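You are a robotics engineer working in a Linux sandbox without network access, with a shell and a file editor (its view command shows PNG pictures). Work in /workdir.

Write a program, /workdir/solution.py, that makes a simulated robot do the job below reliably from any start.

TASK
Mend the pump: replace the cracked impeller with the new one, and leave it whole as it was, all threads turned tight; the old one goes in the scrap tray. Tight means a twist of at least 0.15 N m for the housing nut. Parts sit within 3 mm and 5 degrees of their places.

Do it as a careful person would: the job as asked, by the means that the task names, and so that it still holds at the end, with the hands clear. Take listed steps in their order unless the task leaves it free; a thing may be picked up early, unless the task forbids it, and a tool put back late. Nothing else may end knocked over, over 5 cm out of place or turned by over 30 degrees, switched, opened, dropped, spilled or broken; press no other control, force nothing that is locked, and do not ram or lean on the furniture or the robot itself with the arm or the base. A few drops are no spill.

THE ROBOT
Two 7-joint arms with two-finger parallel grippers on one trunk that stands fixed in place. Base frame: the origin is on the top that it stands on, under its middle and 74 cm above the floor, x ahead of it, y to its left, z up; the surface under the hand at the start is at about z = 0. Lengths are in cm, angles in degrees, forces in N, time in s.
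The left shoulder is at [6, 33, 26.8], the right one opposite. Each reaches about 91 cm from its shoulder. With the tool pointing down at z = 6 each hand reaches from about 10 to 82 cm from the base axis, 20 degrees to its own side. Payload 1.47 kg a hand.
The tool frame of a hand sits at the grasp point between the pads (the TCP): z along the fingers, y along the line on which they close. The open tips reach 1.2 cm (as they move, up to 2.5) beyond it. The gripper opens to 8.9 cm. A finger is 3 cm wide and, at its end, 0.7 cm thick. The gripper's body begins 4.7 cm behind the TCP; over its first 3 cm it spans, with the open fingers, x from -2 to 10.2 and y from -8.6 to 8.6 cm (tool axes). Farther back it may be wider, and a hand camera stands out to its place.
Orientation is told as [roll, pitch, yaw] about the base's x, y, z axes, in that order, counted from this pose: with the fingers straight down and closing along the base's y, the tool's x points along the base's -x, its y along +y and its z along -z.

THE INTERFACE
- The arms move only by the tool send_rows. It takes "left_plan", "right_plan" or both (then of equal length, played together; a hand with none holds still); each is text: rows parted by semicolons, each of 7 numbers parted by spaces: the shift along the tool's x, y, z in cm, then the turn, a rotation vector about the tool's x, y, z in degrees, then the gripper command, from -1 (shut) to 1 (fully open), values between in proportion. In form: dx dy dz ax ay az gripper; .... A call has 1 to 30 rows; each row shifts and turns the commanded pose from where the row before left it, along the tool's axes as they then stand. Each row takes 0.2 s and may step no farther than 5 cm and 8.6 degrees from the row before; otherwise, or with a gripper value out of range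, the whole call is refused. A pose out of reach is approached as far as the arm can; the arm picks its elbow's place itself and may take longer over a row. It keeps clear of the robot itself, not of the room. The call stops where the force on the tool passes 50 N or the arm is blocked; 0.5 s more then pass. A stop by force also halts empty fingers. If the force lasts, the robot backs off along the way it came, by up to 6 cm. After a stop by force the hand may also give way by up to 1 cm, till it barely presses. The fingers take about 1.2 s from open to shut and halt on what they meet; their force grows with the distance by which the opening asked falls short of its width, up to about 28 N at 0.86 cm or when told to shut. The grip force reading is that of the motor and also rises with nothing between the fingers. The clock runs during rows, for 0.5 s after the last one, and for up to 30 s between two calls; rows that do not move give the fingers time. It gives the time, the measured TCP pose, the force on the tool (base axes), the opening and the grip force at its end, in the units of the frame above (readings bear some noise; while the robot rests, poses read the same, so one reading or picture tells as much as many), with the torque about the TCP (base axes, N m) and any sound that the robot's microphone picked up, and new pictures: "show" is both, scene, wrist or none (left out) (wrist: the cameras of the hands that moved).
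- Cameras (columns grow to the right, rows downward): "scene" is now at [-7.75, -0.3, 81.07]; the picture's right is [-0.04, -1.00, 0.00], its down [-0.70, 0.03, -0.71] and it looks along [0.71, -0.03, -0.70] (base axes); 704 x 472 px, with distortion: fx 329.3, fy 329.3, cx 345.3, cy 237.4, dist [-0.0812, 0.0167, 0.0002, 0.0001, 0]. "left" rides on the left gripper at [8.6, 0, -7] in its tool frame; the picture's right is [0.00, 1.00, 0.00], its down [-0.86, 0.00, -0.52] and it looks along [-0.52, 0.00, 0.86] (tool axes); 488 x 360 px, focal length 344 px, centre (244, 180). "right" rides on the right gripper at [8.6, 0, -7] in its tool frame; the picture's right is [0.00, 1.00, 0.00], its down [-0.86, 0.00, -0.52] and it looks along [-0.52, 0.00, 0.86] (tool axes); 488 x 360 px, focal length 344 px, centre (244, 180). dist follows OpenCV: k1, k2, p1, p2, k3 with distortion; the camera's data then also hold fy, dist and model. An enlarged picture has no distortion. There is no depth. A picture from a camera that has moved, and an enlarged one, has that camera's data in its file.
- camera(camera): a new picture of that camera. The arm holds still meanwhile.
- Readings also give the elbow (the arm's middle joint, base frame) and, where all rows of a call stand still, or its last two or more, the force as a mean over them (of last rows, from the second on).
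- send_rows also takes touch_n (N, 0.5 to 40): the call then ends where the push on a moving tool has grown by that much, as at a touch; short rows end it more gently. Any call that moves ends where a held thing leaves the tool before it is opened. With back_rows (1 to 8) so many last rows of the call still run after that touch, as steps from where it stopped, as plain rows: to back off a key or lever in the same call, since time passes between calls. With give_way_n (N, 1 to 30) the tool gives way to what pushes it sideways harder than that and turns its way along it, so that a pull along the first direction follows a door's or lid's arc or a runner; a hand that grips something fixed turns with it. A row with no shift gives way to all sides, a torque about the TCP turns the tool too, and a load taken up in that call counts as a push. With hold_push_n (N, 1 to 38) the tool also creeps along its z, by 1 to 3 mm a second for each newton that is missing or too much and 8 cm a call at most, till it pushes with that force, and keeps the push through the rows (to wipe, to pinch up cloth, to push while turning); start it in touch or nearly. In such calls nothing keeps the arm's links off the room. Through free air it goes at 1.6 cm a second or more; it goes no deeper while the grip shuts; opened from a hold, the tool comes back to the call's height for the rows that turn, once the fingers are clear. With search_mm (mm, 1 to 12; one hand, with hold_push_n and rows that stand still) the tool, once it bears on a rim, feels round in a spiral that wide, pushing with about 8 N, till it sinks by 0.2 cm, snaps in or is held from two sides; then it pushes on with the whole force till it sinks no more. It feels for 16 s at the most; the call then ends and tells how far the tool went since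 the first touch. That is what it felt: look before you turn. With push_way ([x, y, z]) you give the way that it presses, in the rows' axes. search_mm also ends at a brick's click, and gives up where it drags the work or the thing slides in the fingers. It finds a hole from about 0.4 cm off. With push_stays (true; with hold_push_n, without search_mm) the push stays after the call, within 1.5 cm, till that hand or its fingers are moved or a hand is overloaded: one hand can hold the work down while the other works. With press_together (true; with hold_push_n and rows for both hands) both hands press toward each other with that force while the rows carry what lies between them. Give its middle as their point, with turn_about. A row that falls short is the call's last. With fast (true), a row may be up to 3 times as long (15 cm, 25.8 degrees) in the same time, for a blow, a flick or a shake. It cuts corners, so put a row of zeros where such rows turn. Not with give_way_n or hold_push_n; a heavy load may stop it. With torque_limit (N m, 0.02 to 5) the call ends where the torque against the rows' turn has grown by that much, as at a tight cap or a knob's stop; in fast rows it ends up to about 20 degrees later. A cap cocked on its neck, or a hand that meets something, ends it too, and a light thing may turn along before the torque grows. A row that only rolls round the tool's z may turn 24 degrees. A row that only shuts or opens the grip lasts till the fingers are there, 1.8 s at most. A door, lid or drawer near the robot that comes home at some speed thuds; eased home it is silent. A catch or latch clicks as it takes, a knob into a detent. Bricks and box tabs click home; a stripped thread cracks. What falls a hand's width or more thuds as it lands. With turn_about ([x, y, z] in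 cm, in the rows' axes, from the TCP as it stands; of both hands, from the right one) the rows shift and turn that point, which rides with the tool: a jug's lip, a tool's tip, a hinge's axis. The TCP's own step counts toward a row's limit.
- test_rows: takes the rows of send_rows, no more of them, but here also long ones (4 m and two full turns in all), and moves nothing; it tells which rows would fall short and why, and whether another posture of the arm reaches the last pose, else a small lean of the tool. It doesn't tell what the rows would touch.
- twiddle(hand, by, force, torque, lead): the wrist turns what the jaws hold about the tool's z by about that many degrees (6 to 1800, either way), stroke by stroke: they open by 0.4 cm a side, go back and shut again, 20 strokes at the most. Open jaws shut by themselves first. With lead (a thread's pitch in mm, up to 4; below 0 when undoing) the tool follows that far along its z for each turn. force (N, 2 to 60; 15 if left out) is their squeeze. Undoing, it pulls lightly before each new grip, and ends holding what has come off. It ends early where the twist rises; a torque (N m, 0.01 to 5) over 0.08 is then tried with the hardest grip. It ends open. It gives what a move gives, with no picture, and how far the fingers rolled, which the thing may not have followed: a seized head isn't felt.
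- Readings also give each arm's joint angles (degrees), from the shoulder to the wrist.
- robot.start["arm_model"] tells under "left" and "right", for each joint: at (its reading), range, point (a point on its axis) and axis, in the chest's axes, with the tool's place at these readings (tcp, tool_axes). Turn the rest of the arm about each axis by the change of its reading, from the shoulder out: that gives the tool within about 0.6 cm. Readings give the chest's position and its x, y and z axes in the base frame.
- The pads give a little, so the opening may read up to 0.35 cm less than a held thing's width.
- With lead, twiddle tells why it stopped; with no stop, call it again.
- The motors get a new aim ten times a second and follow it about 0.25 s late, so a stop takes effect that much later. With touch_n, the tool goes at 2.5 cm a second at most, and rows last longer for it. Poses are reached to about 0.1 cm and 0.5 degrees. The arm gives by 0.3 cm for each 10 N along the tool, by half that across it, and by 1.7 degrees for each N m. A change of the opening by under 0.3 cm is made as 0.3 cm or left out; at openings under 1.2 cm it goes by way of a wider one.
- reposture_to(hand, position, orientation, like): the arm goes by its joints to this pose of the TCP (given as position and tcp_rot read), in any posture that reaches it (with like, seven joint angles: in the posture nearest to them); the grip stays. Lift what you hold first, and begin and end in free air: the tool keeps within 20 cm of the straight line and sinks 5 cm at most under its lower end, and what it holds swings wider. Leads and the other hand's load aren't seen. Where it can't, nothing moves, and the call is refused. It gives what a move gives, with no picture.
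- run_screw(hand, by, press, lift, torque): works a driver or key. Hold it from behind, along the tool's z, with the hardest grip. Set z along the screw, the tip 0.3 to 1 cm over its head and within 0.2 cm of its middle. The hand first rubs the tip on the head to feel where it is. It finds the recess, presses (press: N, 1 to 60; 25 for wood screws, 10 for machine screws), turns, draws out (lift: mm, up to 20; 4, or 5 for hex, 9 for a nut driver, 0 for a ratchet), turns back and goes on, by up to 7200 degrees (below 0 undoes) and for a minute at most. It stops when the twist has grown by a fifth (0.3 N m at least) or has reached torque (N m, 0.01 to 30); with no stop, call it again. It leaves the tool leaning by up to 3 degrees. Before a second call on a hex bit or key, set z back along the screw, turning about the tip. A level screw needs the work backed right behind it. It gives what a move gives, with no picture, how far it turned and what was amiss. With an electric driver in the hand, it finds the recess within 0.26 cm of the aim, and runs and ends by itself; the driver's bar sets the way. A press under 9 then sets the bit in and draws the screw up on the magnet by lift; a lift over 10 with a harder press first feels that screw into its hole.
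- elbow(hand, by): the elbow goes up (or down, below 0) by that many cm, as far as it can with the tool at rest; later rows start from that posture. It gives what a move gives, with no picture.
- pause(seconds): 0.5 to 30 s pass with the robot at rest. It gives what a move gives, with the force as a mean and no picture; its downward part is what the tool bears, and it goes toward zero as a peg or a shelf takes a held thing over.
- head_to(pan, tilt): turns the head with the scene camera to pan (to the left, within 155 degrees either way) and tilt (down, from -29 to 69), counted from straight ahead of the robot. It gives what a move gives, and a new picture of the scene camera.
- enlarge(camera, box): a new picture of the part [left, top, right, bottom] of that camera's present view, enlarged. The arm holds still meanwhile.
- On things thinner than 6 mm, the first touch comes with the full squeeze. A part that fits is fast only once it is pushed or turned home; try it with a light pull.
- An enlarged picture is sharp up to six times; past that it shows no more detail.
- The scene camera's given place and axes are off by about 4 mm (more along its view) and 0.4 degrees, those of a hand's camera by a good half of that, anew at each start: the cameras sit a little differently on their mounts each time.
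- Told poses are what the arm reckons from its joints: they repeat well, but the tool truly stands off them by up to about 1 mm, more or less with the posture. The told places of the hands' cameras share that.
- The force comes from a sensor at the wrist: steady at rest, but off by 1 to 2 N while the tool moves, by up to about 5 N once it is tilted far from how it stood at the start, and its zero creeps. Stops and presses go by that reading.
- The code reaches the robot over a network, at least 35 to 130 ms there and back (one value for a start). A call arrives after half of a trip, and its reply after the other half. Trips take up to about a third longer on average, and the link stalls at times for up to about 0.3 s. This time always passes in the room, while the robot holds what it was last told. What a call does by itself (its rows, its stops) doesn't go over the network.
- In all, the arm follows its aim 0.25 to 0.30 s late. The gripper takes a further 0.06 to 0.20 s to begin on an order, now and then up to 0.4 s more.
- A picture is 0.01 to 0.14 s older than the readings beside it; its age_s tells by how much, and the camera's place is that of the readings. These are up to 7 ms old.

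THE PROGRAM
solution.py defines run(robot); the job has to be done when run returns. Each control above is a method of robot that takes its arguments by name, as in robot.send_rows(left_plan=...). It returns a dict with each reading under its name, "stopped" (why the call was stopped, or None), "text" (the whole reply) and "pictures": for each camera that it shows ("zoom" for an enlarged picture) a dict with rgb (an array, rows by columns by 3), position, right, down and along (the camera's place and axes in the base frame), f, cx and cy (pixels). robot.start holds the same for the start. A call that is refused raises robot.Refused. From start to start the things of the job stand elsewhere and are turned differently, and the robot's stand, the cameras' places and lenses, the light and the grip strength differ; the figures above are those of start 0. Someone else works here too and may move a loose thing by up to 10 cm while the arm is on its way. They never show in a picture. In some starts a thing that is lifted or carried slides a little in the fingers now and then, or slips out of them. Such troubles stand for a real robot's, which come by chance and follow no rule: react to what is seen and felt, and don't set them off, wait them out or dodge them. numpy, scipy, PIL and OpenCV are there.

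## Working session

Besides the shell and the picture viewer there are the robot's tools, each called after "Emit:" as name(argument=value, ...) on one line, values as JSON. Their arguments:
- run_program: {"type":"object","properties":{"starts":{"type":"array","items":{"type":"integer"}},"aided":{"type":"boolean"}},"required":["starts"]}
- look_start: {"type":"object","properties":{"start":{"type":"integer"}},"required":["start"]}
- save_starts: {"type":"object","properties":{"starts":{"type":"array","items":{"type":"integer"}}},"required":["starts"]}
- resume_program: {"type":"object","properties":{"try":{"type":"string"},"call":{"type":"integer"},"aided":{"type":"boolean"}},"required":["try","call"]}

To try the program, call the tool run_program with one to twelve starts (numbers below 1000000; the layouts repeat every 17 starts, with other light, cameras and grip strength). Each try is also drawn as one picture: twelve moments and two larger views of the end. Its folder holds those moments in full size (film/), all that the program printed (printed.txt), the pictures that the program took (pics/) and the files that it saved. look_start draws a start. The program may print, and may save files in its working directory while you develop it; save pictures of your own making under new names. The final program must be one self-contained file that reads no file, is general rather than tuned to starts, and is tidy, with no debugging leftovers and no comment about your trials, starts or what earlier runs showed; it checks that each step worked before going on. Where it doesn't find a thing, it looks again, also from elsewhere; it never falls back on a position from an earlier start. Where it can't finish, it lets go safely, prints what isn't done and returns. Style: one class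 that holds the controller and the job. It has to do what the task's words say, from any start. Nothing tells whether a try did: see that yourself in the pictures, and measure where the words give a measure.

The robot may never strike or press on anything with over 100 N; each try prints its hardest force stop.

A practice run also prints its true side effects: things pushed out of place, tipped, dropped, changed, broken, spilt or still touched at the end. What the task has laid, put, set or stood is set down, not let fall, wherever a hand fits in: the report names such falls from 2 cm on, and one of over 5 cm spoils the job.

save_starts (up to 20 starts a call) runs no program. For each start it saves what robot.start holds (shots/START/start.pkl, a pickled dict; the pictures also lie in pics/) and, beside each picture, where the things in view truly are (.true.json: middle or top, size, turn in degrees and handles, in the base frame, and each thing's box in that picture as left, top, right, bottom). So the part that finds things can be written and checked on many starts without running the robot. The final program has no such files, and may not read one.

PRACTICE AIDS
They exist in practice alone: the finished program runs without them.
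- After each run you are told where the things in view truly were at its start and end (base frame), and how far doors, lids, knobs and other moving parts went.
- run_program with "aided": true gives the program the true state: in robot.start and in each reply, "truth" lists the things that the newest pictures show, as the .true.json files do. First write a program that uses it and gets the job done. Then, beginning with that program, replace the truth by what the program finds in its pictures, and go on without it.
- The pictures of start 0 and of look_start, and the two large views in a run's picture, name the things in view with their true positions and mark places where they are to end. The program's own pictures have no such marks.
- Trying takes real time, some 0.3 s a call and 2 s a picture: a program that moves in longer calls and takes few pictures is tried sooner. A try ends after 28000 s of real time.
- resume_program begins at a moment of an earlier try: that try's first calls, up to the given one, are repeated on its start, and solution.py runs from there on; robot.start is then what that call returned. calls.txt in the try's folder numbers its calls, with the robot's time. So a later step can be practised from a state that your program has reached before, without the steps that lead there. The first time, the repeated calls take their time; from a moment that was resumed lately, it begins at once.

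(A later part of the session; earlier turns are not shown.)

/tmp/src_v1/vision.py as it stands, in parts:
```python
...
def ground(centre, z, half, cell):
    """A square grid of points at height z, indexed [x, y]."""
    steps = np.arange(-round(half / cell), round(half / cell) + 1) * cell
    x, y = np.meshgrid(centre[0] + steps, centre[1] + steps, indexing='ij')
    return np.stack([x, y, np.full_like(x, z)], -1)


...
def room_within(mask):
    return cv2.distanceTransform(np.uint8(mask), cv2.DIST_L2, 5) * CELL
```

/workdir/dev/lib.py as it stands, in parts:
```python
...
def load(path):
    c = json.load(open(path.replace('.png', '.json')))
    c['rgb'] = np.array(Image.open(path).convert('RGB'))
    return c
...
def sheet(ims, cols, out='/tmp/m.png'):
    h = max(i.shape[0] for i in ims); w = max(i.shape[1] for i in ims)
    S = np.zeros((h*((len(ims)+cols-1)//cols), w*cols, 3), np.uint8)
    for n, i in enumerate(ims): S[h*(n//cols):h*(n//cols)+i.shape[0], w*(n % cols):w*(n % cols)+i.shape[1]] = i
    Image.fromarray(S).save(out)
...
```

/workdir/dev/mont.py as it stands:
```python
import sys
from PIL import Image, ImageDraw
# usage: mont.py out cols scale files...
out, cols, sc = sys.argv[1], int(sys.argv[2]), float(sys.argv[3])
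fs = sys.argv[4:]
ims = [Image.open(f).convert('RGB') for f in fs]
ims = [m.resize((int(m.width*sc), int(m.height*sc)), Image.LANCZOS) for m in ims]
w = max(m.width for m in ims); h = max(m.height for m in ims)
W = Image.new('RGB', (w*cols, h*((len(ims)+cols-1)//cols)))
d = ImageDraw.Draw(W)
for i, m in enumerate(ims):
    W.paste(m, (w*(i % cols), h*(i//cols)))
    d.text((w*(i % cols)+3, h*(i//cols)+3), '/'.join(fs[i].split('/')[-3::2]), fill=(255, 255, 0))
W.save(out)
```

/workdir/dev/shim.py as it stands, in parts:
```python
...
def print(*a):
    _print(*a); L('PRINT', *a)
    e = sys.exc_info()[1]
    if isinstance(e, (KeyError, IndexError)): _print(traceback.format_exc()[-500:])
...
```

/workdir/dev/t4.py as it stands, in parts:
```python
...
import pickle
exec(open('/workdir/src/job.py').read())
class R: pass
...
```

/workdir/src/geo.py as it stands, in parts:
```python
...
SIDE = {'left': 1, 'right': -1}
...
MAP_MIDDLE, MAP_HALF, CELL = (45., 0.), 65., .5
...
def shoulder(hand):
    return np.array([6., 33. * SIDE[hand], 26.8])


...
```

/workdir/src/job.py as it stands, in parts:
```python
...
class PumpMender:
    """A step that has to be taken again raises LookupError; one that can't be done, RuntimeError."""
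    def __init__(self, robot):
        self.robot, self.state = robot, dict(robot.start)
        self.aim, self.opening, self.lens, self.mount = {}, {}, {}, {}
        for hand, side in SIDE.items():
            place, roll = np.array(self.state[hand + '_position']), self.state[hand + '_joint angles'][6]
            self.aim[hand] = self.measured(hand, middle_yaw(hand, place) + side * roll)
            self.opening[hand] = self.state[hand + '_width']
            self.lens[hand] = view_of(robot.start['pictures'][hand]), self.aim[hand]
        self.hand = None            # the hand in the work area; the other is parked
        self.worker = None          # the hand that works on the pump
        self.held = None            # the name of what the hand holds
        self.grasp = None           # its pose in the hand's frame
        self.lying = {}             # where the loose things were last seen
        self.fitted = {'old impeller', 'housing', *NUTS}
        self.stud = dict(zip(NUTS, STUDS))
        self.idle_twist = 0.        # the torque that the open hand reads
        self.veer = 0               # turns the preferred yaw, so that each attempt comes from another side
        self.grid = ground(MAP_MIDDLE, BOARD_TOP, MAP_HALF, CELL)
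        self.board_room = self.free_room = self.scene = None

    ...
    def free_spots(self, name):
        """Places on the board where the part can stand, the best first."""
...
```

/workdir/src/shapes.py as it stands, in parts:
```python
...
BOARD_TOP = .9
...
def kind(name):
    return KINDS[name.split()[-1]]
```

Emit:
run_program(starts=[101,102,103,104,105,106,107,108,109,110,111,112], aided=true)

```text
start 101: the program ran to its end; ended at 1068 s after 832 calls; force stops 0; side effects: none; picture: runs/026_start101/film.png
truly, at the start (base frame, cm): impeller middle [22.3, -1.0, 2.0], turned 17.0 degrees; pump housing middle [27.2, -15.0, 9.9], turned -90.0 degrees; housing nut middle [30.6, -15.0, 11.5], turned -90.0 degrees; housing nut middle [23.7, -11.0, 11.5], turned -90.0 degrees; housing nut middle [23.7, -19.0, 11.5], turned -90.0 degrees; scrap tray top [34.0, 6.5, 1.3], turned -90.0 degrees; striped t-shirt middle [56.8, -28.0, 3.9], its own corners (two of the hem, then the upper outer ends) [[64.9, -28.5, 0.6], [57.3, -30.3, 0.5], [55.2, -18.2, 0.5], [62.9, -35.3, 0.7]], the middle of its top edge [47.8, -22.7, 0.5], 17% lying open; white washing basket middle [57.7, -27.0, 4.5], turned -90.0 degrees; water pump leaflet middle [54.8, 12.9, 13.3], turned -89.0 degrees; scrap tray middle [34.0, 6.5, 2.3], turned -90.0 degrees; water pump body middle [26.0, -15.0, 6.4], turned -90.0 degrees; water pump kit board middle [28.0, -15.0, 0.5], turned -90.0 degrees
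truly, at the end (base frame, cm): pump housing middle [27.3, -14.9, 9.9], turned -90.0 degrees; housing nut middle [30.7, -15.0, 11.5], turned 83.0 degrees; housing nut middle [23.8, -11.0, 11.5], turned 38.0 degrees; housing nut middle [23.9, -19.0, 11.5], turned -73.0 degrees; cracked impeller middle [34.1, 6.5, 2.4], turned -119.0 degrees; scrap tray top [34.0, 6.5, 1.3], turned -90.0 degrees
end 1067.9

start 102: the program ran to its end; ended at 1199 s after 832 calls; force stops 0; side effects: none; picture: runs/026_start102/film.png
truly, at the start (base frame, cm): impeller middle [75.0, 12.6, 1.9], turned -99.0 degrees; pump housing middle [60.0, -2.2, 9.9], turned -180.0 degrees; housing nut middle [60.0, -5.6, 11.5], turned -180.0 degrees; housing nut middle [64.0, 1.3, 11.5], turned -180.0 degrees; housing nut middle [56.0, 1.3, 11.5], turned -180.0 degrees; scrap tray top [81.5, -9.0, 1.3], turned 180.0 degrees; striped t-shirt middle [47.0, -31.8, 3.9], its own corners (two of the hem, then the upper outer ends) [[46.5, -39.9, 0.6], [44.7, -32.3, 0.5], [56.8, -30.2, 0.5], [39.7, -37.9, 0.7]], the middle of its top edge [52.3, -22.8, 0.5], 17% lying open; white washing basket middle [48.0, -32.7, 4.5], turned 180.0 degrees; water pump body middle [60.0, -1.0, 6.4], turned 180.0 degrees; water pump kit board middle [60.0, -3.0, 0.5], turned 180.0 degrees
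truly, at the end (base frame, cm): impeller middle [60.1, -0.8, 8.6], turned 180.0 degrees; pump housing middle [60.2, -1.9, 9.9], turned 180.0 degrees; housing nut middle [60.1, -5.4, 11.5], turned -31.0 degrees; housing nut middle [64.1, 1.5, 11.5], turned -125.0 degrees; housing nut middle [56.2, 1.6, 11.5], turned -74.0 degrees; cracked impeller middle [82.1, -9.1, 2.4], turned 118.0 degrees; scrap tray top [81.6, -8.9, 1.3], turned 180.0 degrees; blue enamel mug middle [33.4, -79.8, 16.0], turned -30.0 degrees; egg middle [55.0, -77.0, 14.1], turned 20.0 degrees; striped t-shirt middle [47.0, -31.8, 3.9], its own corners (two of the hem, then the upper outer ends) [[46.5, -39.9, 0.6], [44.7, -32.3, 0.5], [56.8, -30.2, 0.5], [39.7, -37.9, 0.7]], the middle of its top edge [52.3, -22.8, 0.5], 17% lying open; white washing basket middle [48.0, -32.7, 4.5], turned 180.0 degrees
end 1199.1

start 103: the program ran to its end; ended at 1133 s after 838 calls; force stops 0; side effects: none; picture: runs/026_start103/film.png
truly, at the start (base frame, cm): impeller middle [73.8, 11.4, 2.0], turned 71.0 degrees; pump housing middle [60.0, -2.2, 9.9], turned -180.0 degrees; housing nut middle [60.0, -5.6, 11.5], turned -180.0 degrees; housing nut middle [64.0, 1.3, 11.5], turned -180.0 degrees; housing nut middle [56.0, 1.3, 11.5], turned -180.0 degrees; scrap tray top [81.5, -9.0, 1.3], turned -180.0 degrees; striped t-shirt middle [47.0, -31.8, 3.9], its own corners (two of the hem, then the upper outer ends) [[46.5, -39.9, 0.6], [44.7, -32.3, 0.5], [56.8, -30.2, 0.5], [39.7, -37.9, 0.7]], the middle of its top edge [52.3, -22.8, 0.5], 17% lying open; white washing basket middle [48.0, -32.7, 4.5], turned 180.0 degrees; water pump body middle [60.0, -1.0, 6.4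], turned -180.0 degrees; water pump kit board middle [60.0, -3.0, 0.5], turned -180.0 degrees
truly, at the end (base frame, cm): impeller middle [60.1, -0.9, 8.6], turned 0.0 degrees; pump housing middle [60.1, -2.1, 9.9], turned 179.0 degrees; housing nut middle [60.0, -5.5, 11.5], turned -132.0 degrees; housing nut middle [64.1, 1.3, 11.5], turned -125.0 degrees; housing nut middle [56.1, 1.4, 11.5], turned -70.0 degrees; cracked impeller middle [82.1, -9.0, 2.4], turned 116.0 degrees; scrap tray top [81.5, -8.9, 1.3], turned 180.0 degrees; blue enamel mug middle [33.4, -79.8, 16.0], turned -30.0 degrees; egg middle [55.0, -77.0, 14.1], turned 20.0 degrees; striped t-shirt middle [47.0, -31.8, 3.9], its own corners (two of the hem, then the upper outer ends) [[46.5, -39.9, 0.6], [44.7, -32.3, 0.5], [56.8, -30.2, 0.5], [39.7, -37.9, 0.7]], the middle of its top edge [52.3, -22.8, 0.5], 17% lying open; white washing basket middle [48.0, -32.7, 4.5], turned 180.0 degrees
end 1132.5

start 104: the program ran to its end; ended at 1062 s after 771 calls; force stops 0; side effects: none; picture: runs/026_start104/film.png
truly, at the start (base frame, cm): impeller middle [7.3, 13.4, 1.1], turned 111.0 degrees; pump housing middle [27.2, 0.0, 9.9], turned -90.0 degrees; housing nut middle [30.6, 0.0, 11.5], turned -90.0 degrees; housing nut middle [23.7, 4.0, 11.5], turned -90.0 degrees; housing nut middle [23.7, -4.0, 11.5], turned -90.0 degrees; scrap tray top [34.0, 21.5, 1.3], turned -90.0 degrees; water pump leaflet middle [56.7, 26.2, 13.3], turned -89.0 degrees; scrap tray middle [34.0, 21.5, 2.3], turned -90.0 degrees; water pump body middle [26.0, 0.0, 6.4], turned -90.0 degrees; water pump kit board middle [28.0, 0.0, 0.5], turned -90.0 degrees; striped t-shirt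 middle [56.8, -13.0, 3.9], its own corners (two of the hem, then the upper outer ends) [[64.9, -13.5, 0.6], [57.3, -15.3, 0.5], [55.2, -3.2, 0.5], [62.9, -20.3, 0.7]], the middle of its top edge [47.8, -7.7, 0.5], 17% lying open; white washing basket middle [57.7, -12.0, 4.5], turned -90.0 degrees
truly, at the end (base frame, cm): pump housing middle [27.4, -0.2, 9.9], turned -90.0 degrees; housing nut middle [30.8, -0.2, 11.5], turned -84.0 degrees; housing nut middle [23.9, 3.8, 11.5], turned -23.0 degrees; housing nut middle [23.9, -4.1, 11.5], turned 5.0 degrees; cracked impeller middle [34.1, 21.3, 2.4], turned -57.0 degrees; scrap tray top [34.1, 21.5, 1.3], turned -90.0 degrees
end 1061.9

start 105: the program ran to its end; ended at 882 s after 719 calls; force stops 0; side effects: none; picture: runs/026_start105/film.png
truly, at the start (base frame, cm): impeller middle [18.7, -7.6, 2.0], turned 93.0 degrees; pump housing middle [27.2, -20.0, 9.9], turned -90.0 degrees; housing nut middle [30.6, -20.0, 11.5], turned -90.0 degrees; housing nut middle [23.7, -16.0, 11.5], turned -90.0 degrees; housing nut middle [23.7, -24.0, 11.5], turned -90.0 degrees; scrap tray top [30.8, -2.4, 1.3], turned 5.0 degrees; water pump leaflet middle [55.2, 7.9, 13.3], turned -91.0 degrees; scrap tray middle [30.8, -2.4, 2.3], turned 5.0 degrees; water pump body middle [26.0, -20.0, 6.4], turned -90.0 degrees; water pump kit board middle [28.0, -20.0, 0.5], turned -90.0 degrees; striped t-shirt middle [56.9, -33.0, 3.9], its own corners (two of the hem, then the upper outer ends) [[64.9, -33.4, 0.6], [57.3, -35.3, 0.5], [55.2, -23.2, 0.5], [62.9, -40.3, 0.7]], the middle of its top edge [47.8, -27.7, 0.5], 17% lying open; white washing basket middle [57.7, -32.0, 4.5],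 turned -90.0 degrees
truly, at the end (base frame, cm): pump housing middle [27.2, -19.8, 9.9], turned -90.0 degrees; housing nut middle [23.7, -15.9, 11.6], turned 100.0 degrees; housing nut middle [18.1, 1.2, 1.9], turned 36.0 degrees; cracked impeller middle [30.7, -2.3, 2.4], turned -151.0 degrees; scrap tray top [30.8, -2.4, 1.3], turned 5.0 degrees; water pump body middle [26.0, -19.9, 6.4], turned -90.0 degrees; water pump kit board middle [28.0, -20.0, 0.5], turned -90.0 degrees; scrap tray middle [30.8, -2.4, 2.3], turned 5.0 degrees; striped t-shirt middle [56.9, -33.0, 3.9], its own corners (two of the hem, then the upper outer ends) [[64.9, -33.4, 0.6], [57.3, -35.3, 0.5], [55.2, -23.2, 0.5], [62.9, -40.3, 0.7]], the middle of its top edge [47.8, -27.7, 0.5], 17% lying open; water pump leaflet middle [55.2, 7.9, 13.3], turned -91.0 degrees; white washing basket middle [57.7, -32.0, 4.5], turned -90.0 degrees
To run the second nut down: the left hand did not get through.
To run the second nut down: the left hand did not get through.
To run the second nut down: the left hand did not get through.
To run the second nut down: the left hand did not get through.
To run the second nut down: the left hand did not get through.
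To run the second nut down: the left hand did not get through.
To run the second nut down: the left hand did not get through.
To run the second nut down: the left hand did not get through.
GAVE UP 9
end 881.5

start 106: the program ran to its end; ended at 1182 s after 849 calls; force stops 0; side effects: none; picture: runs/026_start106/film.png
truly, at the start (base frame, cm): impeller middle [75.5, 13.1, 1.7], turned -140.0 degrees; pump housing middle [60.0, -2.2, 9.9], turned -180.0 degrees; housing nut middle [60.0, -5.6, 11.5], turned -180.0 degrees; housing nut middle [64.0, 1.3, 11.5], turned -180.0 degrees; housing nut middle [56.0, 1.3, 11.5], turned -180.0 degrees; scrap tray top [81.5, -9.0, 1.3], turned 180.0 degrees; water pump body middle [60.0, -1.0, 6.4], turned 180.0 degrees; striped t-shirt middle [47.0, -31.8, 3.9], its own corners (two of the hem, then the upper outer ends) [[46.5, -39.9, 0.6], [44.7, -32.3, 0.5], [56.8, -30.2, 0.5], [39.7, -37.9, 0.7]], the middle of its top edge [52.3, -22.8, 0.5], 17% lying open; white washing basket middle [48.0, -32.7, 4.5], turned 180.0 degrees; water pump kit board middle [60.0, -3.0, 0.5], turned 180.0 degrees
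truly, at the end (base frame, cm): impeller middle [59.8, -1.2, 8.6], turned 90.0 degrees; pump housing middle [59.9, -2.4, 9.9], turned 180.0 degrees; housing nut middle [59.8, -5.8, 11.5], turned -50.0 degrees; housing nut middle [63.8, 1.1, 11.5], turned -131.0 degrees; housing nut middle [55.8, 1.1, 11.5], turned -24.0 degrees; cracked impeller middle [82.0, -9.0, 2.4], turned 119.0 degrees; scrap tray top [81.5, -9.1, 1.3], turned -180.0 degrees; red enamel mug middle [15.5, -81.6, 16.0], turned -160.0 degrees; long gas lighter middle [-3.3, -75.0, 13.2], turned 0.0 degrees; striped t-shirt middle [47.0, -31.8, 3.9], its own corners (two of the hem, then the upper outer ends) [[46.5, -39.9, 0.6], [44.7, -32.3, 0.5], [56.8, -30.2, 0.5], [39.7, -37.9, 0.7]], the middle of its top edge [52.3, -22.8, 0.5], 17% lying open; white washing basket middle [48.0, -32.7, 4.5], turned 180.0 degrees
To fit the new impeller: the new impeller is not where it was seen.
end 1181.8

start 107: the program ran to its end; ended at 1191 s after 814 calls; force stops 0; side effects: none; picture: runs/026_start107/film.png
truly, at the start (base frame, cm): impeller middle [15.3, 15.0, 1.1], turned 175.0 degrees; pump housing middle [32.2, 0.0, 9.9], turned -90.0 degrees; housing nut middle [35.6, 0.0, 11.5], turned -90.0 degrees; housing nut middle [28.7, 4.0, 11.5], turned -90.0 degrees; housing nut middle [28.7, -4.0, 11.5], turned -90.0 degrees; scrap tray top [39.0, 21.5, 1.3], turned -90.0 degrees; scrap tray middle [39.0, 21.5, 2.3], turned -90.0 degrees; water pump leaflet middle [60.8, 32.1, 13.3], turned -89.0 degrees; water pump body middle [31.0, 0.0, 6.4], turned -90.0 degrees; water pump kit board middle [33.0, 0.0, 0.5], turned -90.0 degrees; striped t-shirt middle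 [61.8, -13.0, 3.9], its own corners (two of the hem, then the upper outer ends) [[69.9, -13.4, 0.6], [62.3, -15.3, 0.5], [60.2, -3.2, 0.5], [67.9, -20.3, 0.7]], the middle of its top edge [52.8, -7.7, 0.5], 17% lying open; white washing basket middle [62.7, -12.0, 4.5], turned -90.0 degrees
truly, at the end (base frame, cm): pump housing middle [32.2, -0.1, 9.9], turned -90.0 degrees; housing nut middle [35.7, -0.1, 11.5], turned 90.0 degrees; housing nut middle [28.8, 3.9, 11.5], turned 87.0 degrees; housing nut middle [28.8, -4.1, 11.5], turned 23.0 degrees; cracked impeller middle [39.1, 21.4, 2.4], turned -120.0 degrees; scrap tray top [39.0, 21.5, 1.3], turned -90.0 degrees
end 1191.2

start 108: the program ran to its end; ended at 420 s after 290 calls; force stops 0; side effects: seapump housing is still touched; picture: runs/026_start108/film.png
truly, at the start (base frame, cm): impeller middle [11.8, -10.9, 1.7], turned -125.0 degrees; pump housing middle [27.2, -20.0, 9.9], turned -90.0 degrees; housing nut middle [30.6, -20.0, 11.5], turned -90.0 degrees; housing nut middle [23.7, -16.0, 11.5], turned -90.0 degrees; housing nut middle [23.7, -24.0, 11.5], turned -90.0 degrees; scrap tray top [25.7, -1.8, 1.3], turned 62.0 degrees; water pump leaflet middle [57.1, 6.2, 13.3], turned -89.0 degrees; striped t-shirt middle [56.8, -33.0, 3.9], its own corners (two of the hem, then the upper outer ends) [[64.9, -33.5, 0.6], [57.3, -35.3, 0.5], [55.2, -23.2, 0.5], [62.9, -40.3, 0.7]], the middle of its top edge [47.8, -27.7, 0.5], 17% lying open; white washing basket middle [57.7, -32.0, 4.5], turned -90.0 degrees; scrap tray middle [25.7, -1.8, 2.3], turned 62.0 degrees; water pump body middle [26.0, -20.0, 6.4], turned -90.0 degrees; water pump kit board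 middle [28.0, -20.0, 0.5], turned -90.0 degrees
truly, at the end (base frame, cm): impeller middle [11.8, -10.9, 1.7], turned -125.0 degrees; pump housing middle [27.2, -20.0, 12.6], turned -90.0 degrees; housing nut middle [38.1, -16.9, 1.9], turned 87.0 degrees; housing nut middle [38.0, -8.9, 1.9], turned 84.0 degrees; cracked impeller middle [26.0, -20.0, 8.6], turned -90.0 degrees; scrap tray top [25.7, -1.8, 1.3], turned 62.0 degrees; water pump body middle [26.0, -20.0, 6.4], turned -90.0 degrees; water pump kit board middle [28.0, -20.0, 0.5], turned -90.0 degrees; scrap tray middle [25.7, -1.8, 2.3], turned 62.0 degrees; striped t-shirt middle [56.8, -33.0, 3.9], its own corners (two of the hem, then the upper outer ends) [[64.9, -33.5, 0.6], [57.3, -35.3, 0.5], [55.2, -23.2, 0.5], [62.9, -40.3, 0.7]], the middle of its top edge [47.8, -27.7, 0.5], 17% lying open; white washing basket middle [57.7, -32.0, 4.5], turned -90.0 degrees; water pump leaflet middle [57.1, 6.2, 13.3], turned -89.0 degrees
To take off the housing: the left hand finds no place for the housing.
To take off the housing: the left hand finds no place for the housing.
To take off the housing: the left hand finds no place for the housing.
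To take off the housing: the left hand finds no place for the housing.
To take off the housing: the left hand finds no place for the housing.
To take off the housing: the left hand finds no place for the housing.
To take off the housing: the left hand finds no place for the housing.
To take off the housing: the left hand finds no place for the housing.
GAVE UP 4
end 418.2

start 109: the program ran to its end; ended at 1072 s after 773 calls; force stops 0; side effects: none; picture: runs/026_start109/film.png
truly, at the start (base frame, cm): impeller middle [13.6, 6.1, 2.0], turned 27.0 degrees; pump housing middle [27.2, -5.0, 9.9], turned -90.0 degrees; housing nut middle [30.6, -5.0, 11.5], turned -90.0 degrees; housing nut middle [23.7, -1.0, 11.5], turned -90.0 degrees; housing nut middle [23.7, -9.0, 11.5], turned -90.0 degrees; scrap tray top [34.0, 16.5, 1.3], turned -90.0 degrees; striped t-shirt middle [56.9, -18.0, 3.9], its own corners (two of the hem, then the upper outer ends) [[64.9, -18.4, 0.6], [57.3, -20.3, 0.5], [55.2, -8.2, 0.5], [62.9, -25.3, 0.7]], the middle of its top edge [47.8, -12.7, 0.5], 17% lying open; white washing basket middle [57.7, -17.0, 4.5], turned -90.0 degrees; water pump leaflet middle [54.8, 21.0, 13.3], turned -90.0 degrees; scrap tray middle [34.0, 16.5, 2.3], turned -90.0 degrees; water pump body middle [26.0, -5.0, 6.4], turned -90.0 degrees; water pump kit board middle [28.0, -5.0, 0.5], turned -90.0 degrees
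truly, at the end (base frame, cm): pump housing middle [27.1, -5.1, 9.9], turned -90.0 degrees; housing nut middle [30.5, -5.1, 11.5], turned -83.0 degrees; housing nut middle [23.6, -1.1, 11.5], turned -93.0 degrees; housing nut middle [23.6, -9.0, 11.5], turned -32.0 degrees; cracked impeller middle [33.8, 16.4, 2.4], turned -30.0 degrees; scrap tray top [33.9, 16.5, 1.3], turned -90.0 degrees
end 1072.0

start 110: the program ran to its end; ended at 1115 s after 835 calls; force stops 0; side effects: none; picture: runs/026_start110/film.png
truly, at the start (base frame, cm): impeller middle [69.6, 11.6, 2.0], turned -144.0 degrees; pump housing middle [60.0, -2.2, 9.9], turned -180.0 degrees; housing nut middle [60.0, -5.6, 11.5], turned -180.0 degrees; housing nut middle [64.0, 1.3, 11.5], turned -180.0 degrees; housing nut middle [56.0, 1.3, 11.5], turned -180.0 degrees; scrap tray top [81.5, -9.0, 1.3], turned -180.0 degrees; striped t-shirt middle [47.0, -31.8, 3.9], its own corners (two of the hem, then the upper outer ends) [[46.5, -39.9, 0.6], [44.7, -32.3, 0.5], [56.8, -30.2, 0.5], [39.7, -37.9, 0.7]], the middle of its top edge [52.3, -22.8, 0.5], 17% lying open; white washing basket middle [48.0, -32.7, 4.5], turned 180.0 degrees; water pump body middle [60.0, -1.0, 6.4], turned -180.0 degrees
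truly, at the end (base frame, cm): impeller middle [59.9, -1.0, 8.6], turned 44.0 degrees; pump housing middle [60.0, -2.2, 9.9], turned 180.0 degrees; housing nut middle [59.9, -5.6, 11.5], turned -27.0 degrees; housing nut middle [63.9, 1.2, 11.5], turned -131.0 degrees; housing nut middle [55.9, 1.3, 11.5], turned -161.0 degrees; cracked impeller middle [81.9, -8.9, 2.4], turned 118.0 degrees; scrap tray top [81.5, -9.0, 1.3], turned 180.0 degrees; egg middle [55.0, -77.0, 14.1], turned 20.0 degrees; striped t-shirt middle [47.0, -31.8, 3.9], its own corners (two of the hem, then the upper outer ends) [[46.5, -39.9, 0.6], [44.7, -32.3, 0.5], [56.8, -30.2, 0.5], [39.7, -37.9, 0.7]], the middle of its top edge [52.3, -22.8, 0.5], 17% lying open; white washing basket middle [48.0, -32.7, 4.5], turned 180.0 degrees
end 1115.1

start 111: the program ran to its end; ended at 1081 s after 765 calls; force stops 0; side effects: none; picture: runs/026_start111/film.png
truly, at the start (base frame, cm): impeller middle [26.0, 14.8, 2.0], turned 132.0 degrees; pump housing middle [32.2, -5.0, 9.9], turned -90.0 degrees; housing nut middle [35.6, -5.0, 11.5], turned -90.0 degrees; housing nut middle [28.7, -1.0, 11.5], turned -90.0 degrees; housing nut middle [28.7, -9.0, 11.5], turned -90.0 degrees; scrap tray top [39.0, 16.5, 1.3], turned -90.0 degrees; scrap tray middle [39.0, 16.5, 2.3], turned -90.0 degrees; water pump leaflet middle [60.0, 21.0, 13.3], turned -92.0 degrees; water pump body middle [31.0, -5.0, 6.4], turned -90.0 degrees; water pump kit board middle [33.0, -5.0, 0.5], turned -90.0 degrees; striped t-shirt middle [61.8, -18.0, 3.9], its own corners (two of the hem, then the upper outer ends) [[69.9, -18.5, 0.6], [62.3, -20.3, 0.5], [60.2, -8.2, 0.5], [67.9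, -25.3, 0.7]], the middle of its top edge [52.8, -12.7, 0.5], 17% lying open; white washing basket middle [62.7, -17.0, 4.5], turned -90.0 degrees
truly, at the end (base frame, cm): pump housing middle [32.5, -5.1, 9.9], turned -90.0 degrees; housing nut middle [35.9, -5.1, 11.5], turned -88.0 degrees; housing nut middle [29.0, -1.1, 11.5], turned 115.0 degrees; housing nut middle [29.0, -9.1, 11.5], turned -97.0 degrees; cracked impeller middle [39.1, 16.4, 2.4], turned -30.0 degrees; scrap tray top [39.1, 16.5, 1.3], turned -90.0 degrees
end 1080.9

start 112: the program ran to its end; ended at 1163 s after 820 calls; force stops 0; side effects: none; picture: runs/026_start112/film.png
truly, at the start (base frame, cm): impeller middle [16.1, -3.9, 1.6], turned 147.0 degrees; pump housing middle [32.2, -15.0, 9.9], turned -90.0 degrees; housing nut middle [35.6, -15.0, 11.5], turned -90.0 degrees; housing nut middle [28.7, -11.0, 11.5], turned -90.0 degrees; housing nut middle [28.7, -19.0, 11.5], turned -90.0 degrees; scrap tray top [35.4, 3.2, 1.3], turned -86.0 degrees; water pump leaflet middle [60.2, 15.2, 13.3], turned -91.0 degrees; scrap tray middle [35.4, 3.2, 2.3], turned -86.0 degrees; water pump body middle [31.0, -15.0, 6.4], turned -90.0 degrees; water pump kit board middle [33.0, -15.0, 0.5], turned -90.0 degrees; striped t-shirt middle [61.8, -28.0, 3.9], its own corners (two of the hem, then the upper outer ends) [[69.9, -28.5, 0.6], [62.3, -30.3, 0.5], [60.2, -18.2, 0.5], [67.9, -35.3, 0.7]], the middle of its top edge [52.8, -22.7, 0.5], 17% lying open; white washing basket middle [62.7, -27.0, 4.5], turned -90.0 degrees
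truly, at the end (base frame, cm): pump housing middle [32.1, -15.0, 9.9], turned -90.0 degrees; housing nut middle [35.5, -15.1, 11.5], turned -76.0 degrees; housing nut middle [28.6, -11.0, 11.5], turned -44.0 degrees; housing nut middle [28.6, -19.0, 11.5], turned -23.0 degrees; cracked impeller middle [35.2, 3.2, 2.4], turned -120.0 degrees; scrap tray top [35.4, 3.2, 1.3], turned -86.0 degrees
end 1163.1
```

```bash
cd /workdir && sed -n '/== step 9/,$p' runs/026_start105/log.txt | cut -c1-330 | sed -n '1,60p' | grep -v TRUTH | tail -32
```

```text
   573 send 750.3 l [24.58, -17.25, 22.0] [-0.2, -0.3, 119.9] F [0.4, 0.1, 0.0] Tz 0.01 w 2.11 j7 14.2 foot 8.22  
    match 56 pump r 2 [ 26.1  -19.87   0.9    0.09   0.     0.  ] q 0.88 moved [-0.    0.01  0.  ] 0.3s
> see_held
    match 57 second nut r 0.8 [ 24.61 -17.2   18.89 240.73  -0.71  -0.35] q 0.99 moved [ 0.04 -0.05  0.07] 0.0s
    grasp [  0.03  -0.05  -3.1  121.43   0.     0.  ]
   577 send 752.3 l [23.79, -15.97, 17.92] [0.2, 0.1, 119.4] F [0.3, -0.3, 0.2] Tz 0.01 w 2.11 j7 13.9 foot 4.21  
> see_held
    match 58 second nut r 0.8 [ 23.81 -15.98  14.81 240.52  -0.93  -0.44] q 1.00 moved [ 0.01 -0.05 -0.  ] 0.0s
    grasp [  0.02  -0.03  -3.12 121.76   0.     0.  ]
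   580 send 753.7 l [23.76, -15.94, 16.18] [-0.1, -0.2, 120.6] F [0.3, -0.4, 0.3] Tz 0.0 w 2.11 j7 15.9 foot 2.46  
> see_held
    match 59 second nut r 0.8 [ 23.78 -15.89  13.05 241.89  -0.59  -0.69] q 0.98 moved [ 0.01  0.01 -0.02] 0.0s
    grasp [  0.06  -0.05  -3.15 121.     0.     0.  ]
   583 send 755.1 l [23.79, -15.96, 15.44] [0.2, 0.2, 120.1] F [0.1, -0.3, 0.1] Tz 0.01 w 2.11 j7 15.3 foot 1.69  
   584 send 758.2 l [23.77, -15.96, 14.34] [0.1, 0.2, 120.1] F [0.1, -0.4, 0.6] Tz 0.0 w 2.11 j7 15.7 foot 0.59 {'touch_n': 2} ['stopped in row 13 (left hand): TOUCH']
> roll_range
    -> roll_range [-35.05 254.95]
   587 send 759.2 l [23.77, -15.96, 14.34] [0.1, 0.2, 120.1] F [0.1, -0.6, 0.5] Tz 0.0 w 2.11 j7 15.7 foot 0.59 {'torque_limit': 0.2} 
   588 send 763.8 l [23.78, -15.97, 14.3] [0.1, -0.1, -35.3] F [1.8, -5.9, -4.3] Tz 0.03 w 2.11 j7 -131.9 foot 0.55 {'torque_limit': 0.2} 
> run_down second nut 0.11 0.11
> roll_range
    -> roll_range [-35.01 254.99]
   591 send 765.6 l [23.78, -15.98, 14.29] [0.1, -0.1, -35.4] F [0.0, -0.4, 0.2] Tz 0.01 w 3.15 j7 -132.1   
   592 send 766.4 l [23.81, -15.73, 14.26] [0.0, 0.0, -35.4] F [0.2, -0.6, 0.4] Tz 0.01 w 3.15 j7 -132.3   
   593 send 769.6 l [23.75, -15.76, 14.25] [-0.3, -0.1, -104.7] F [-0.2, -0.6, 0.2] Tz 0.0 w 3.15 j7 147.1   
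   594 send 770.9 l [23.83, -15.75, 14.24] [-0.2, -0.1, -104.7] F [1.9, -1.1, 0.2] Tz 0.02 w 2.29 j7 147.1 foot 0.54  
   595 send 771.7 l [23.83, -15.75, 14.24] [-0.2, -0.1, -104.7] F [2.4, -1.1, 0.3] Tz 0.03 w 2.29 j7 147.1 foot 0.54  
   596 send 776.2 l [23.62, -15.84, 14.19] [0.0, 0.3, -35.0] F [-1.6, -2.5, 0.0] Tz 0.02 w 2.29 j7 -131.7 foot 0.49 {'torque_limit': 0.11} 
   597 send 777.3 l [23.86, -15.74, 14.27] [0.0, 0.3, -35.1] F [-0.1, -0.5, 0.2] Tz 0.0 w 3.18 j7 -132.0   
   598 send 778.1 l [23.81, -15.79, 14.18] [0.2, -0.1, -35.0] F [0.1, -0.1, 0.2] Tz 0.01 w 3.18 j7 -131.5   
   599 send 781.3 l [23.76, -15.82, 14.16] [-0.1, 0.0, -104.7] F [-0.2, -0.4, 0.0] Tz 0.01 w 3.18 j7 147.3   
   600 send 782.7 l [23.79, -15.82, 14.14] [0.0, 0.0, -104.8] F [0.7, -0.8, 0.3] Tz 0.02 w 2.11 j7 147.3 foot 0.44  
```

```bash
cd /workdir && sed -n '/== step 4/,$p' runs/026_start108/log.txt | cut -c1-260 | grep -v TRUTH | sed -n '1,50p' | tail -28; echo; grep -n -B22 "PRINT To fit" runs/026_start106/log.txt | cut -c1-220 | grep -E "match|TRUTH|PRINT|>"
```

```text
   281 send 416.9 l [25.99, -19.97, 15.88] [0.4, 0.1, 120.1] F [-0.1, 0.4, -2.2] Tz 0.0 w 2.16 j7 12.9 foot 2.42  
   282 send 418.2 l [25.97, -19.96, 16.13] [0.4, 0.1, 120.1] F [-0.2, 0.0, -2.3] Tz 0.0 w 2.16 j7 12.9 foot 2.67  
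> pick_up housing
> set_down
> see_held
    match 20 housing r 0.8 [ 25.98 -19.96  10.18   0.05  -0.13  -0.06] q 0.95 moved [0.04 0.02 0.01] 0.1s
    grasp [   0.01   -0.03   -5.95 -119.89    0.      0.  ]
> choose housing
    goal None cost 
PRINT To take off the housing: the left hand finds no place for the housing.
> pick_up housing
> set_down
> see_held
    match 21 housing r 0.8 [ 25.98 -19.96  10.18  -0.04  -0.06  -0.11] q 0.96 moved [0.01 0.01 0.  ] 0.1s
    grasp [   0.01   -0.03   -5.95 -119.9     0.      0.  ]
> choose housing
    goal None cost 
PRINT To take off the housing: the left hand finds no place for the housing.
> pick_up housing
> set_down
> see_held
    match 22 housing r 0.8 [ 25.97 -19.96  10.17  -0.04  -0.05  -0.1 ] q 0.96 moved [ 0.    0.01 -0.01] 0.1s
    grasp [   0.01   -0.03   -5.96 -119.9     0.      0.  ]
> choose housing
    goal None cost 
PRINT To take off the housing: the left hand finds no place for the housing.
> pick_up housing
> set_down

381-> let_go 6.15
384-> pick_up new impeller
385-> find new impeller
386-> inspect new impeller -209.957
388-> choose new impeller
391-    TRUTH impeller [39.7, 4.9, 2.0] t0 y13.0
392-    match 36 new impeller r 3 [  39.7     4.83    0.85 -211.52    0.46    0.12] q 1.00 moved [-0.33 -0.16 -0.05] 0.2s
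393-> choose new impeller
396-    TRUTH impeller [38.7, 3.1, 2.0] t0 y14.0
397-    match 37 new impeller r 1 [  39.35    3.95    0.84 -195.53  -10.67  -15.92] q 0.51 moved [-0.35 -0.89 -0.01] 1.4s
398:PRINT To fit the new impeller: the new impeller is not where it was seen.
```

```bash
cd /workdir && for d in runs/026_start1{01,02,03,04,06,07,09,10,11,12}; do python3 dev/tw.py $d | sed -E 's/<[0-9-]+ -?[0-9]+> //g; s/== step [0-9]+ [a-z ]+call [0-9]+ clock [0-9.]+ :/;/' | tr -d '\n' | cut -c1-520; echo; done
```

```text
# runs/026_start101<2037 -5!> | T: 8 9 5 -4 14 0.13@2068 z-0.14; <2151 5!> | T: 10 14 0.14@2163 z-0.06; <2190 -14!> | T: 18 7 1 1 26 31 0.3@2227 z-0.04; z-0.13 <6 -11!> | T: 17 20 29 0.27@25 z-0.06; z-0.15 <202 -23!> | T: 5 -2 24 34 0.33@227 z-0.15; PRINT end 1067.9 : 

# runs/026_start102<2078 -3!> | T: 9 3 5 6 8 11 10 12 15 0.13@2132 z-0.05; <2046 5!> | T: 12 15 0.13@2058 z-0.03; <2008 0!> <2032 -4!> | T: 15 24 18 14 8 -2 24 27 38 0.35@2085 z0.013; z-0.12 <12 8!> | T: 6 5 12 15 8 19 23 23 31 0.27@67 z-0.15; z-0.07 <91 -4!> | T: 17 22 12 5 -6 25 24 34 0.31@138 z-0.07; PRINT end 1199.1 : 

# runs/026_start103<2060 -4!> | T: 3 8 12 0.12@2078 z-0.03; <2063 -3!> | T: 8 11 12 4 -1 19 0.18@2099 z-0.07; <2055 -2!> | T: 10 15 15 11 2 -1 22 31 0.3@2103 z-0.00; z-0.07 <22 -6!> | T: 11 16 16 12 2 -7 19 21 32 0.31@76 z-0.04; z0.012 <131 -8!> | T: 16 24 33 0.32@148 z-0.02; PRINT end 1132.5 : 

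# runs/026_start104<2168 -12!> | T: 6 0 14 0.12@2188 z-0.13; <2192 -7!> | T: 16 0.15@2198 z-0.10; <2039 -7!> | T: 12 9 -2 18 19 21 35 0.32@2081 z-0.09; z-0.06 <9 5!> | T: -3 16 19 21 27 0.26@40 z-0.06; z-0.10 <187 -1!> | T: -3 8 17 17 24 30 0.29@225 z-0.12; PRINT end 1061.9 : 

# runs/026_start106PRINT To fit the new impeller: the new impeller is not where it was seen. : <2093 -13!> | T: 8 14 0.15@2105 z-0.03; <1992 1!> <2102 -6!> | T: 12 0.13@2108 z-0.07; <2037 -6!> | T: 9 14 12 7 -2 14 25 33 0.33@2085 z-0.02; z-0.09 <11 -6!> | T: 1 1 7 10 8 6 13 20 23 27 0.27@72 z-0.10; z0.010 <117 -2!> | T: 11 13 22 33 0.33@141 z-0.02; PRINT end 1181.8 : 

# runs/026_start107<2171 -8!> | T: 8 15 0.15@2183 z-0.02; <2140 -8!> | T: 13 0.13@2146 z-0.03; <2081 -1!> <2159 -6!> | T: 9 5 -5 14 16 24 28 0.28@2204 z-0.01; z-0.03 <17 -13!> | T: 2 -7 17 23 32 0.31@48 z-0.00; z-0.09 <208 -9!> | T: 3 8 16 18 31 0.3@239 z-0.06; PRINT end 1191.2 : 

# runs/026_start109<2152 -8!> | T: 13 0.14@2158 z-0.08; <2065 -5!> | T: 2 -6 3 10 13 0.14@2096 z-0.09; <1939 -15!> | T: -7 15 17 20 30 0.32@1968 z-0.07; z-0.11 <12 -8!> | T: 1 9 11 16 16 21 18 22 36 0.38@68 z-0.07; z-0.10 <162 -15!> | T: 3 3 -11 19 26 0.27@194 z-0.09; PRINT end 1072.0 : 

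# runs/026_start110<2079 -2!> | T: 4 5 4 8 10 12 15 0.13@2122 z0.011; <2046 -6!> | T: 15 0.15@2052 z-0.04; <2028 -5!> | T: 16 16 14 6 1 16 24 25 37 0.37@2081 z-0.03; z-0.09 <4 -4!> | T: 1 6 9 7 11 13 20 18 23 30 0.3@64 z-0.02; z0.060 <117 -1!> | T: 3 3 3 2 3 4 4 3 3 4 5 11 17 24 33 0.33@206 z-0.00; PRINT end 1115.1 : 

# runs/026_start111<2161 -5!> | T: 7 11 0.12@2174 z-0.02; <2096 -5!> | T: 7 12 0.13@2109 z-0.08; <2000 -9!> | T: 12 10 0 -3 13 21 29 0.3@2042 z-0.05; z-0.09 <9 -11!> | T: 15 21 26 0.27@27 z-0.10; z-0.13 <207 -13!> | T: 2 -5 16 13 25 0.26@238 z-0.16; PRINT end 1080.9 : 

# runs/026_start112<2040 0!> | T: 4 8 12 13 0.12@2064 z-0.09; <2107 -3!> | T: 12 0.12@2113 z-0.08; <2019 -10!> | T: 7 1 1 13 23 28 0.28@2055 z-0.08; z-0.12 <19 -7!> | T: 12 8 3 -6 9 16 20 20 22 29 0.3@82 z-0.10; z-0.08 <152 -6!> | T: 15 12 25 0.26@170 z-0.07; PRINT end 1163.1 : 
```

```bash
cd /workdir && grep -n -m1 -B16 -A8 "PRINT To run" runs/026_start105/log.txt | cut -c1-420 | grep -v TRUTH; echo; sed -n '/== step 4/,$p' runs/026_start108/log.txt | grep -m5 test | cut -c1-300
```

```text
774-   646 send 865.6 l [23.79, -15.91, 13.71] [-0.2, 0.0, -34.8] F [0.2, -0.6, 0.4] Tz -0.01 w 2.18 j7 -131.2 foot 0.01  
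775-   647 send 866.8 l [23.78, -15.87, 13.73] [-0.2, 0.1, 35.0] F [0.2, 0.7, 0.9] Tz 0.0 w 2.18 j7 -65.5 foot 0.03  
776-> let_go 3.4
777-   648 send 868.0 l [23.78, -15.87, 13.72] [-0.2, 0.1, 35.0] F [0.1, -0.2, 0.2] Tz 0.0 w 3.4 j7 -65.5   
778-   649 send 869.4 l [23.8, -15.89, 18.21] [-0.3, 0.1, 35.0] F [0.0, -0.1, 0.2] Tz 0.0 w 3.4 j7 -67.7   
779-> check_seated second nut
780-> choose pump 109.998 0.0
781-   test ['left hand would fall short: row 1, 2, 3, 4, 5, 6, 7, 8, 9, 10, 11, 12 (row 1: the arm would meet the other arm; short by 1.7 cm and 0.0 degrees; another posture of the arm reaches the last pose)']
782-   test ['left hand would fall short: row 1 (row 1: the arm would meet the other arm; short by 1.7 cm and 0.0 degrees; another posture of the arm reaches the last pose)']
783-   test ['left hand would fall short: row 1, 2, 3, 4, 5, 6, 7, 8, 9, 10, 11, 12, 13, 14, 15 (row 1: the arm would meet the other arm; short by 1.7 cm and 0.0 degrees; another posture of the arm reaches the last']
784-   test ['left hand would fall short: row 1 (row 1: the arm would meet the other arm; short by 1.7 cm and 0.0 degrees; another posture of the arm reaches the last pose)']
785-   test ['left hand would fall short: row 1, 2, 3, 4, 5, 6, 7, 8, 9, 10, 11, 12, 13, 14, 15, 16, 17, 18, 19 (row 1: the arm would meet the other arm; short by 1.7 cm and 0.0 degrees; another posture of the arm ']
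786-    goal [ 23.79 -15.89  13.7  180.09   0.     0.  ] cost 0.0
787-> see_pump 180.093
788-   test ['left hand would fall short: row 1, 2, 3, 4, 5, 6, 7, 8, 9, 10, 11, 12, 13, 14, 15, 16, 17, 18, 19 (row 1: the arm would meet the other arm; short by 1.7 cm and 0.0 degrees; another posture of the arm ']
789-   658 send 871.4 l [23.76, -15.88, 18.31] [-0.2, 0.1, 35.0] F [-0.3, 0.0, 0.1] Tz 0.0 w 8.84 j7 -67.7   ['left hand out of reach, approached as far as the arm can: row 1 (row 1: the arm would meet the other arm; short by 1.7 cm and 0.0 degrees)']
790:PRINT To run the second nut down: the left hand did not get through.
791-> choose pump 109.998 0.0
792-   test ['left hand would fall short: row 1, 2, 3, 4, 5, 6, 7, 8, 9, 10, 11, 12 (row 1: the arm would meet the other arm; short by 1.7 cm and 0.0 degrees; another posture of the arm reaches the last pose)']
793-   test ['left hand would fall short: row 1 (row 1: the arm would meet the other arm; short by 1.7 cm and 0.0 degrees; another posture of the arm reaches the last pose)']
794-   test ['left hand would fall short: row 1, 2, 3, 4, 5, 6, 7, 8, 9, 10, 11, 12, 13, 14 (row 1: the arm would meet the other arm; short by 1.7 cm and 0.0 degrees; another posture of the arm reaches the last pos']
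795-   test ['left hand would fall short: row 1 (row 1: the arm would meet the other arm; short by 1.7 cm and 0.0 degrees; another posture of the arm reaches the last pose)']
796-   test ['left hand would fall short: row 1, 2, 3, 4, 5, 6, 7, 8, 9, 10, 11, 12, 13, 14, 15, 16, 17 (row 1: the arm would meet the other arm; short by 1.7 cm and 0.0 degrees; another posture of the arm reaches ']
797-   test ['left hand would fall short: row 1 (row 1: the arm would meet the other arm; short by 1.7 cm and 0.0 degrees; another posture of the arm reaches the last pose)']
798-   test ['left hand would fall short: row 1, 2, 3, 4, 5, 6, 7, 8, 9, 10, 11, 12, 13, 14, 15, 16, 17, 18, 19 (row 1: the arm would meet the other arm; short by 1.7 cm and 0.0 degrees; another posture of the arm ']
```

```bash
cd /workdir && python3 dev/mont.py /tmp/m.png 2 1 runs/026_start108/film/11_*.png runs/026_start105/film/11_*.png; python3 -c "
from PIL import Image; print(Image.open('/tmp/m.png').size)"
```

```text
(1280, 400)
```

View /tmp/m.png

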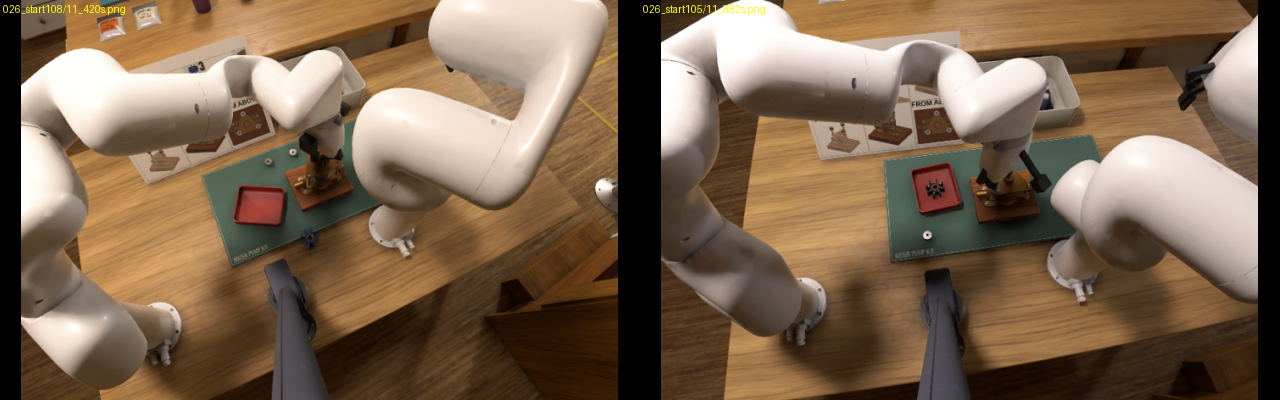

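```bash
cd /workdir && cat >> dev/lib.py <<'EOF'
exec(compile(open('/workdir/src/job.py').read(), '/workdir/src/job.py', 'exec'))
def checkpoint(path):
    m = PumpMender.__new__(PumpMender); vars(m).update(pickle.load(open(path, 'rb')))
    m.grid = ground(MAP_MIDDLE, BOARD_TOP, MAP_HALF, CELL); n = len(m.grid)
    for a in ('board_room', 'free_room'): setattr(m, a, room_within(np.unpackbits(getattr(m, a))[:n*n].reshape(n, n)))
    return m
def mapof(m, spots=(), k=3):
    im = np.zeros((*m.free_room.shape, 3), np.uint8); im[m.free_room > 0] = (150, 120, 80); im[m.board_room > 0] = (60, 110, 80)
    im = cv2.resize(im[::-1, ::-1], None, fx=k, fy=k, interpolation=cv2.INTER_NEAREST)
    P = lambda p: (int((m.grid[-1, -1, 1] - p[1]) / CELL * k), int((m.grid[-1, -1, 0] - p[0]) / CELL * k))
    for n, p in m.lying.items(): cv2.circle(im, P(p), int(kind(n)['radius'] / CELL * k), (255, 255, 255), 1)
    for h in SIDE: cv2.circle(im, P(shoulder(h)), int(8 / CELL * k), (200, 200, 255), 2)
    for i, p in enumerate(spots): cv2.putText(im, str(i), P(p), 0, .4, (255, 255, 0))
    return im[120:, 100:-100]
EOF
cat > /tmp/t.py <<'EOF'
exec(open('/workdir/dev/lib.py').read())
ims = []
for s in (108, 105, 102):
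    m = checkpoint('runs/026_start%d/ck04.pkl' % s)
    sp = m.free_spots('housing'); print(len(sp), np.array(sp[:6])[:, :2].tolist(), {k: v[:2].round(1).tolist() for k, v in m.lying.items()})
    ims.append(mapof(m, sp[:10]))
sheet(ims, 3)
EOF
python3 /tmp/t.py
```

```text
Traceback (most recent call last):
  File "/tmp/t.py", line 5, in <module>
    sp = m.free_spots('housing'); print(len(sp), np.array(sp[:6])[:, :2].tolist(), {k: v[:2].round(1).tolist() for k, v in m.lying.items()})
                                                 ~~~~~~~~~~~~~~~~^^^^^^^
IndexError: too many indices for array: array is 1-dimensional, but 2 were indexed
```

View /tmp/m.png

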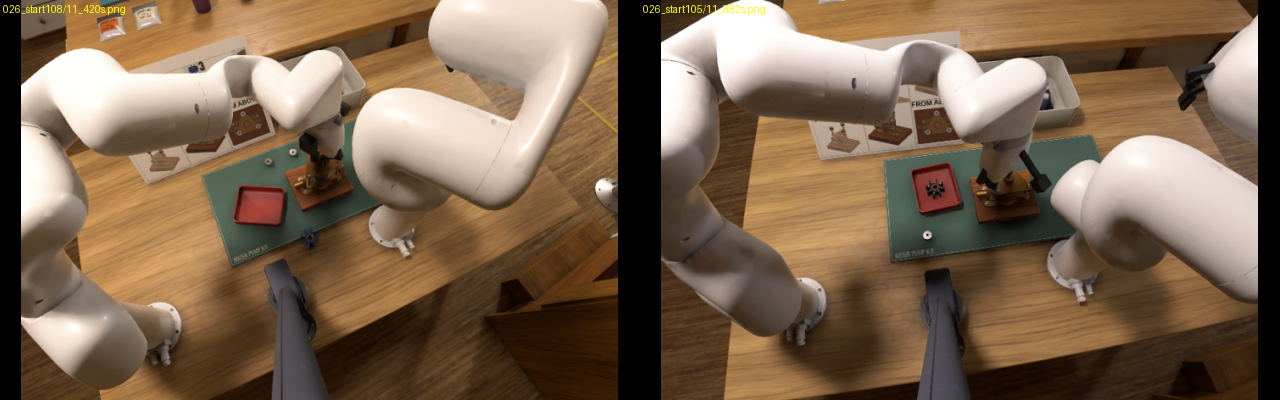

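```bash
cd /workdir && sed -i 's/np.array(sp\[:6\])\[:, :2\].tolist()/[p[:2].tolist() for p in sp[:6]]/' /tmp/t.py && python3 /tmp/t.py
```

```text
0 [] {'pump': [26.0, -20.0], 'tray': [25.5, -2.1], 'new impeller': [12.6, -11.7], 'first nut': [38.0, -17.0], 'second nut': [38.0, -9.0], 'third nut': [38.0, -24.9]}
32 [[22.0, -35.0], [24.0, -35.0], [26.0, -35.0], [28.0, -35.0], [30.0, -35.0], [26.0, -37.0]] {'pump': [26.1, -20.0], 'tray': [30.7, -2.2], 'new impeller': [18.9, -7.5], 'first nut': [38.0, -17.1], 'second nut': [38.0, -25.0], 'third nut': [18.1, 1.1]}
51 [[42.0, -13.0], [40.0, -11.0], [42.0, -11.0], [40.0, -13.0], [38.0, 7.0], [38.0, -9.0]] {'pump': [60.0, -0.9], 'tray': [81.3, -8.7], 'new impeller': [74.7, 12.3], 'first nut': [56.0, -13.0], 'second nut': [46.1, -1.0], 'third nut': [64.0, -14.9]}
```

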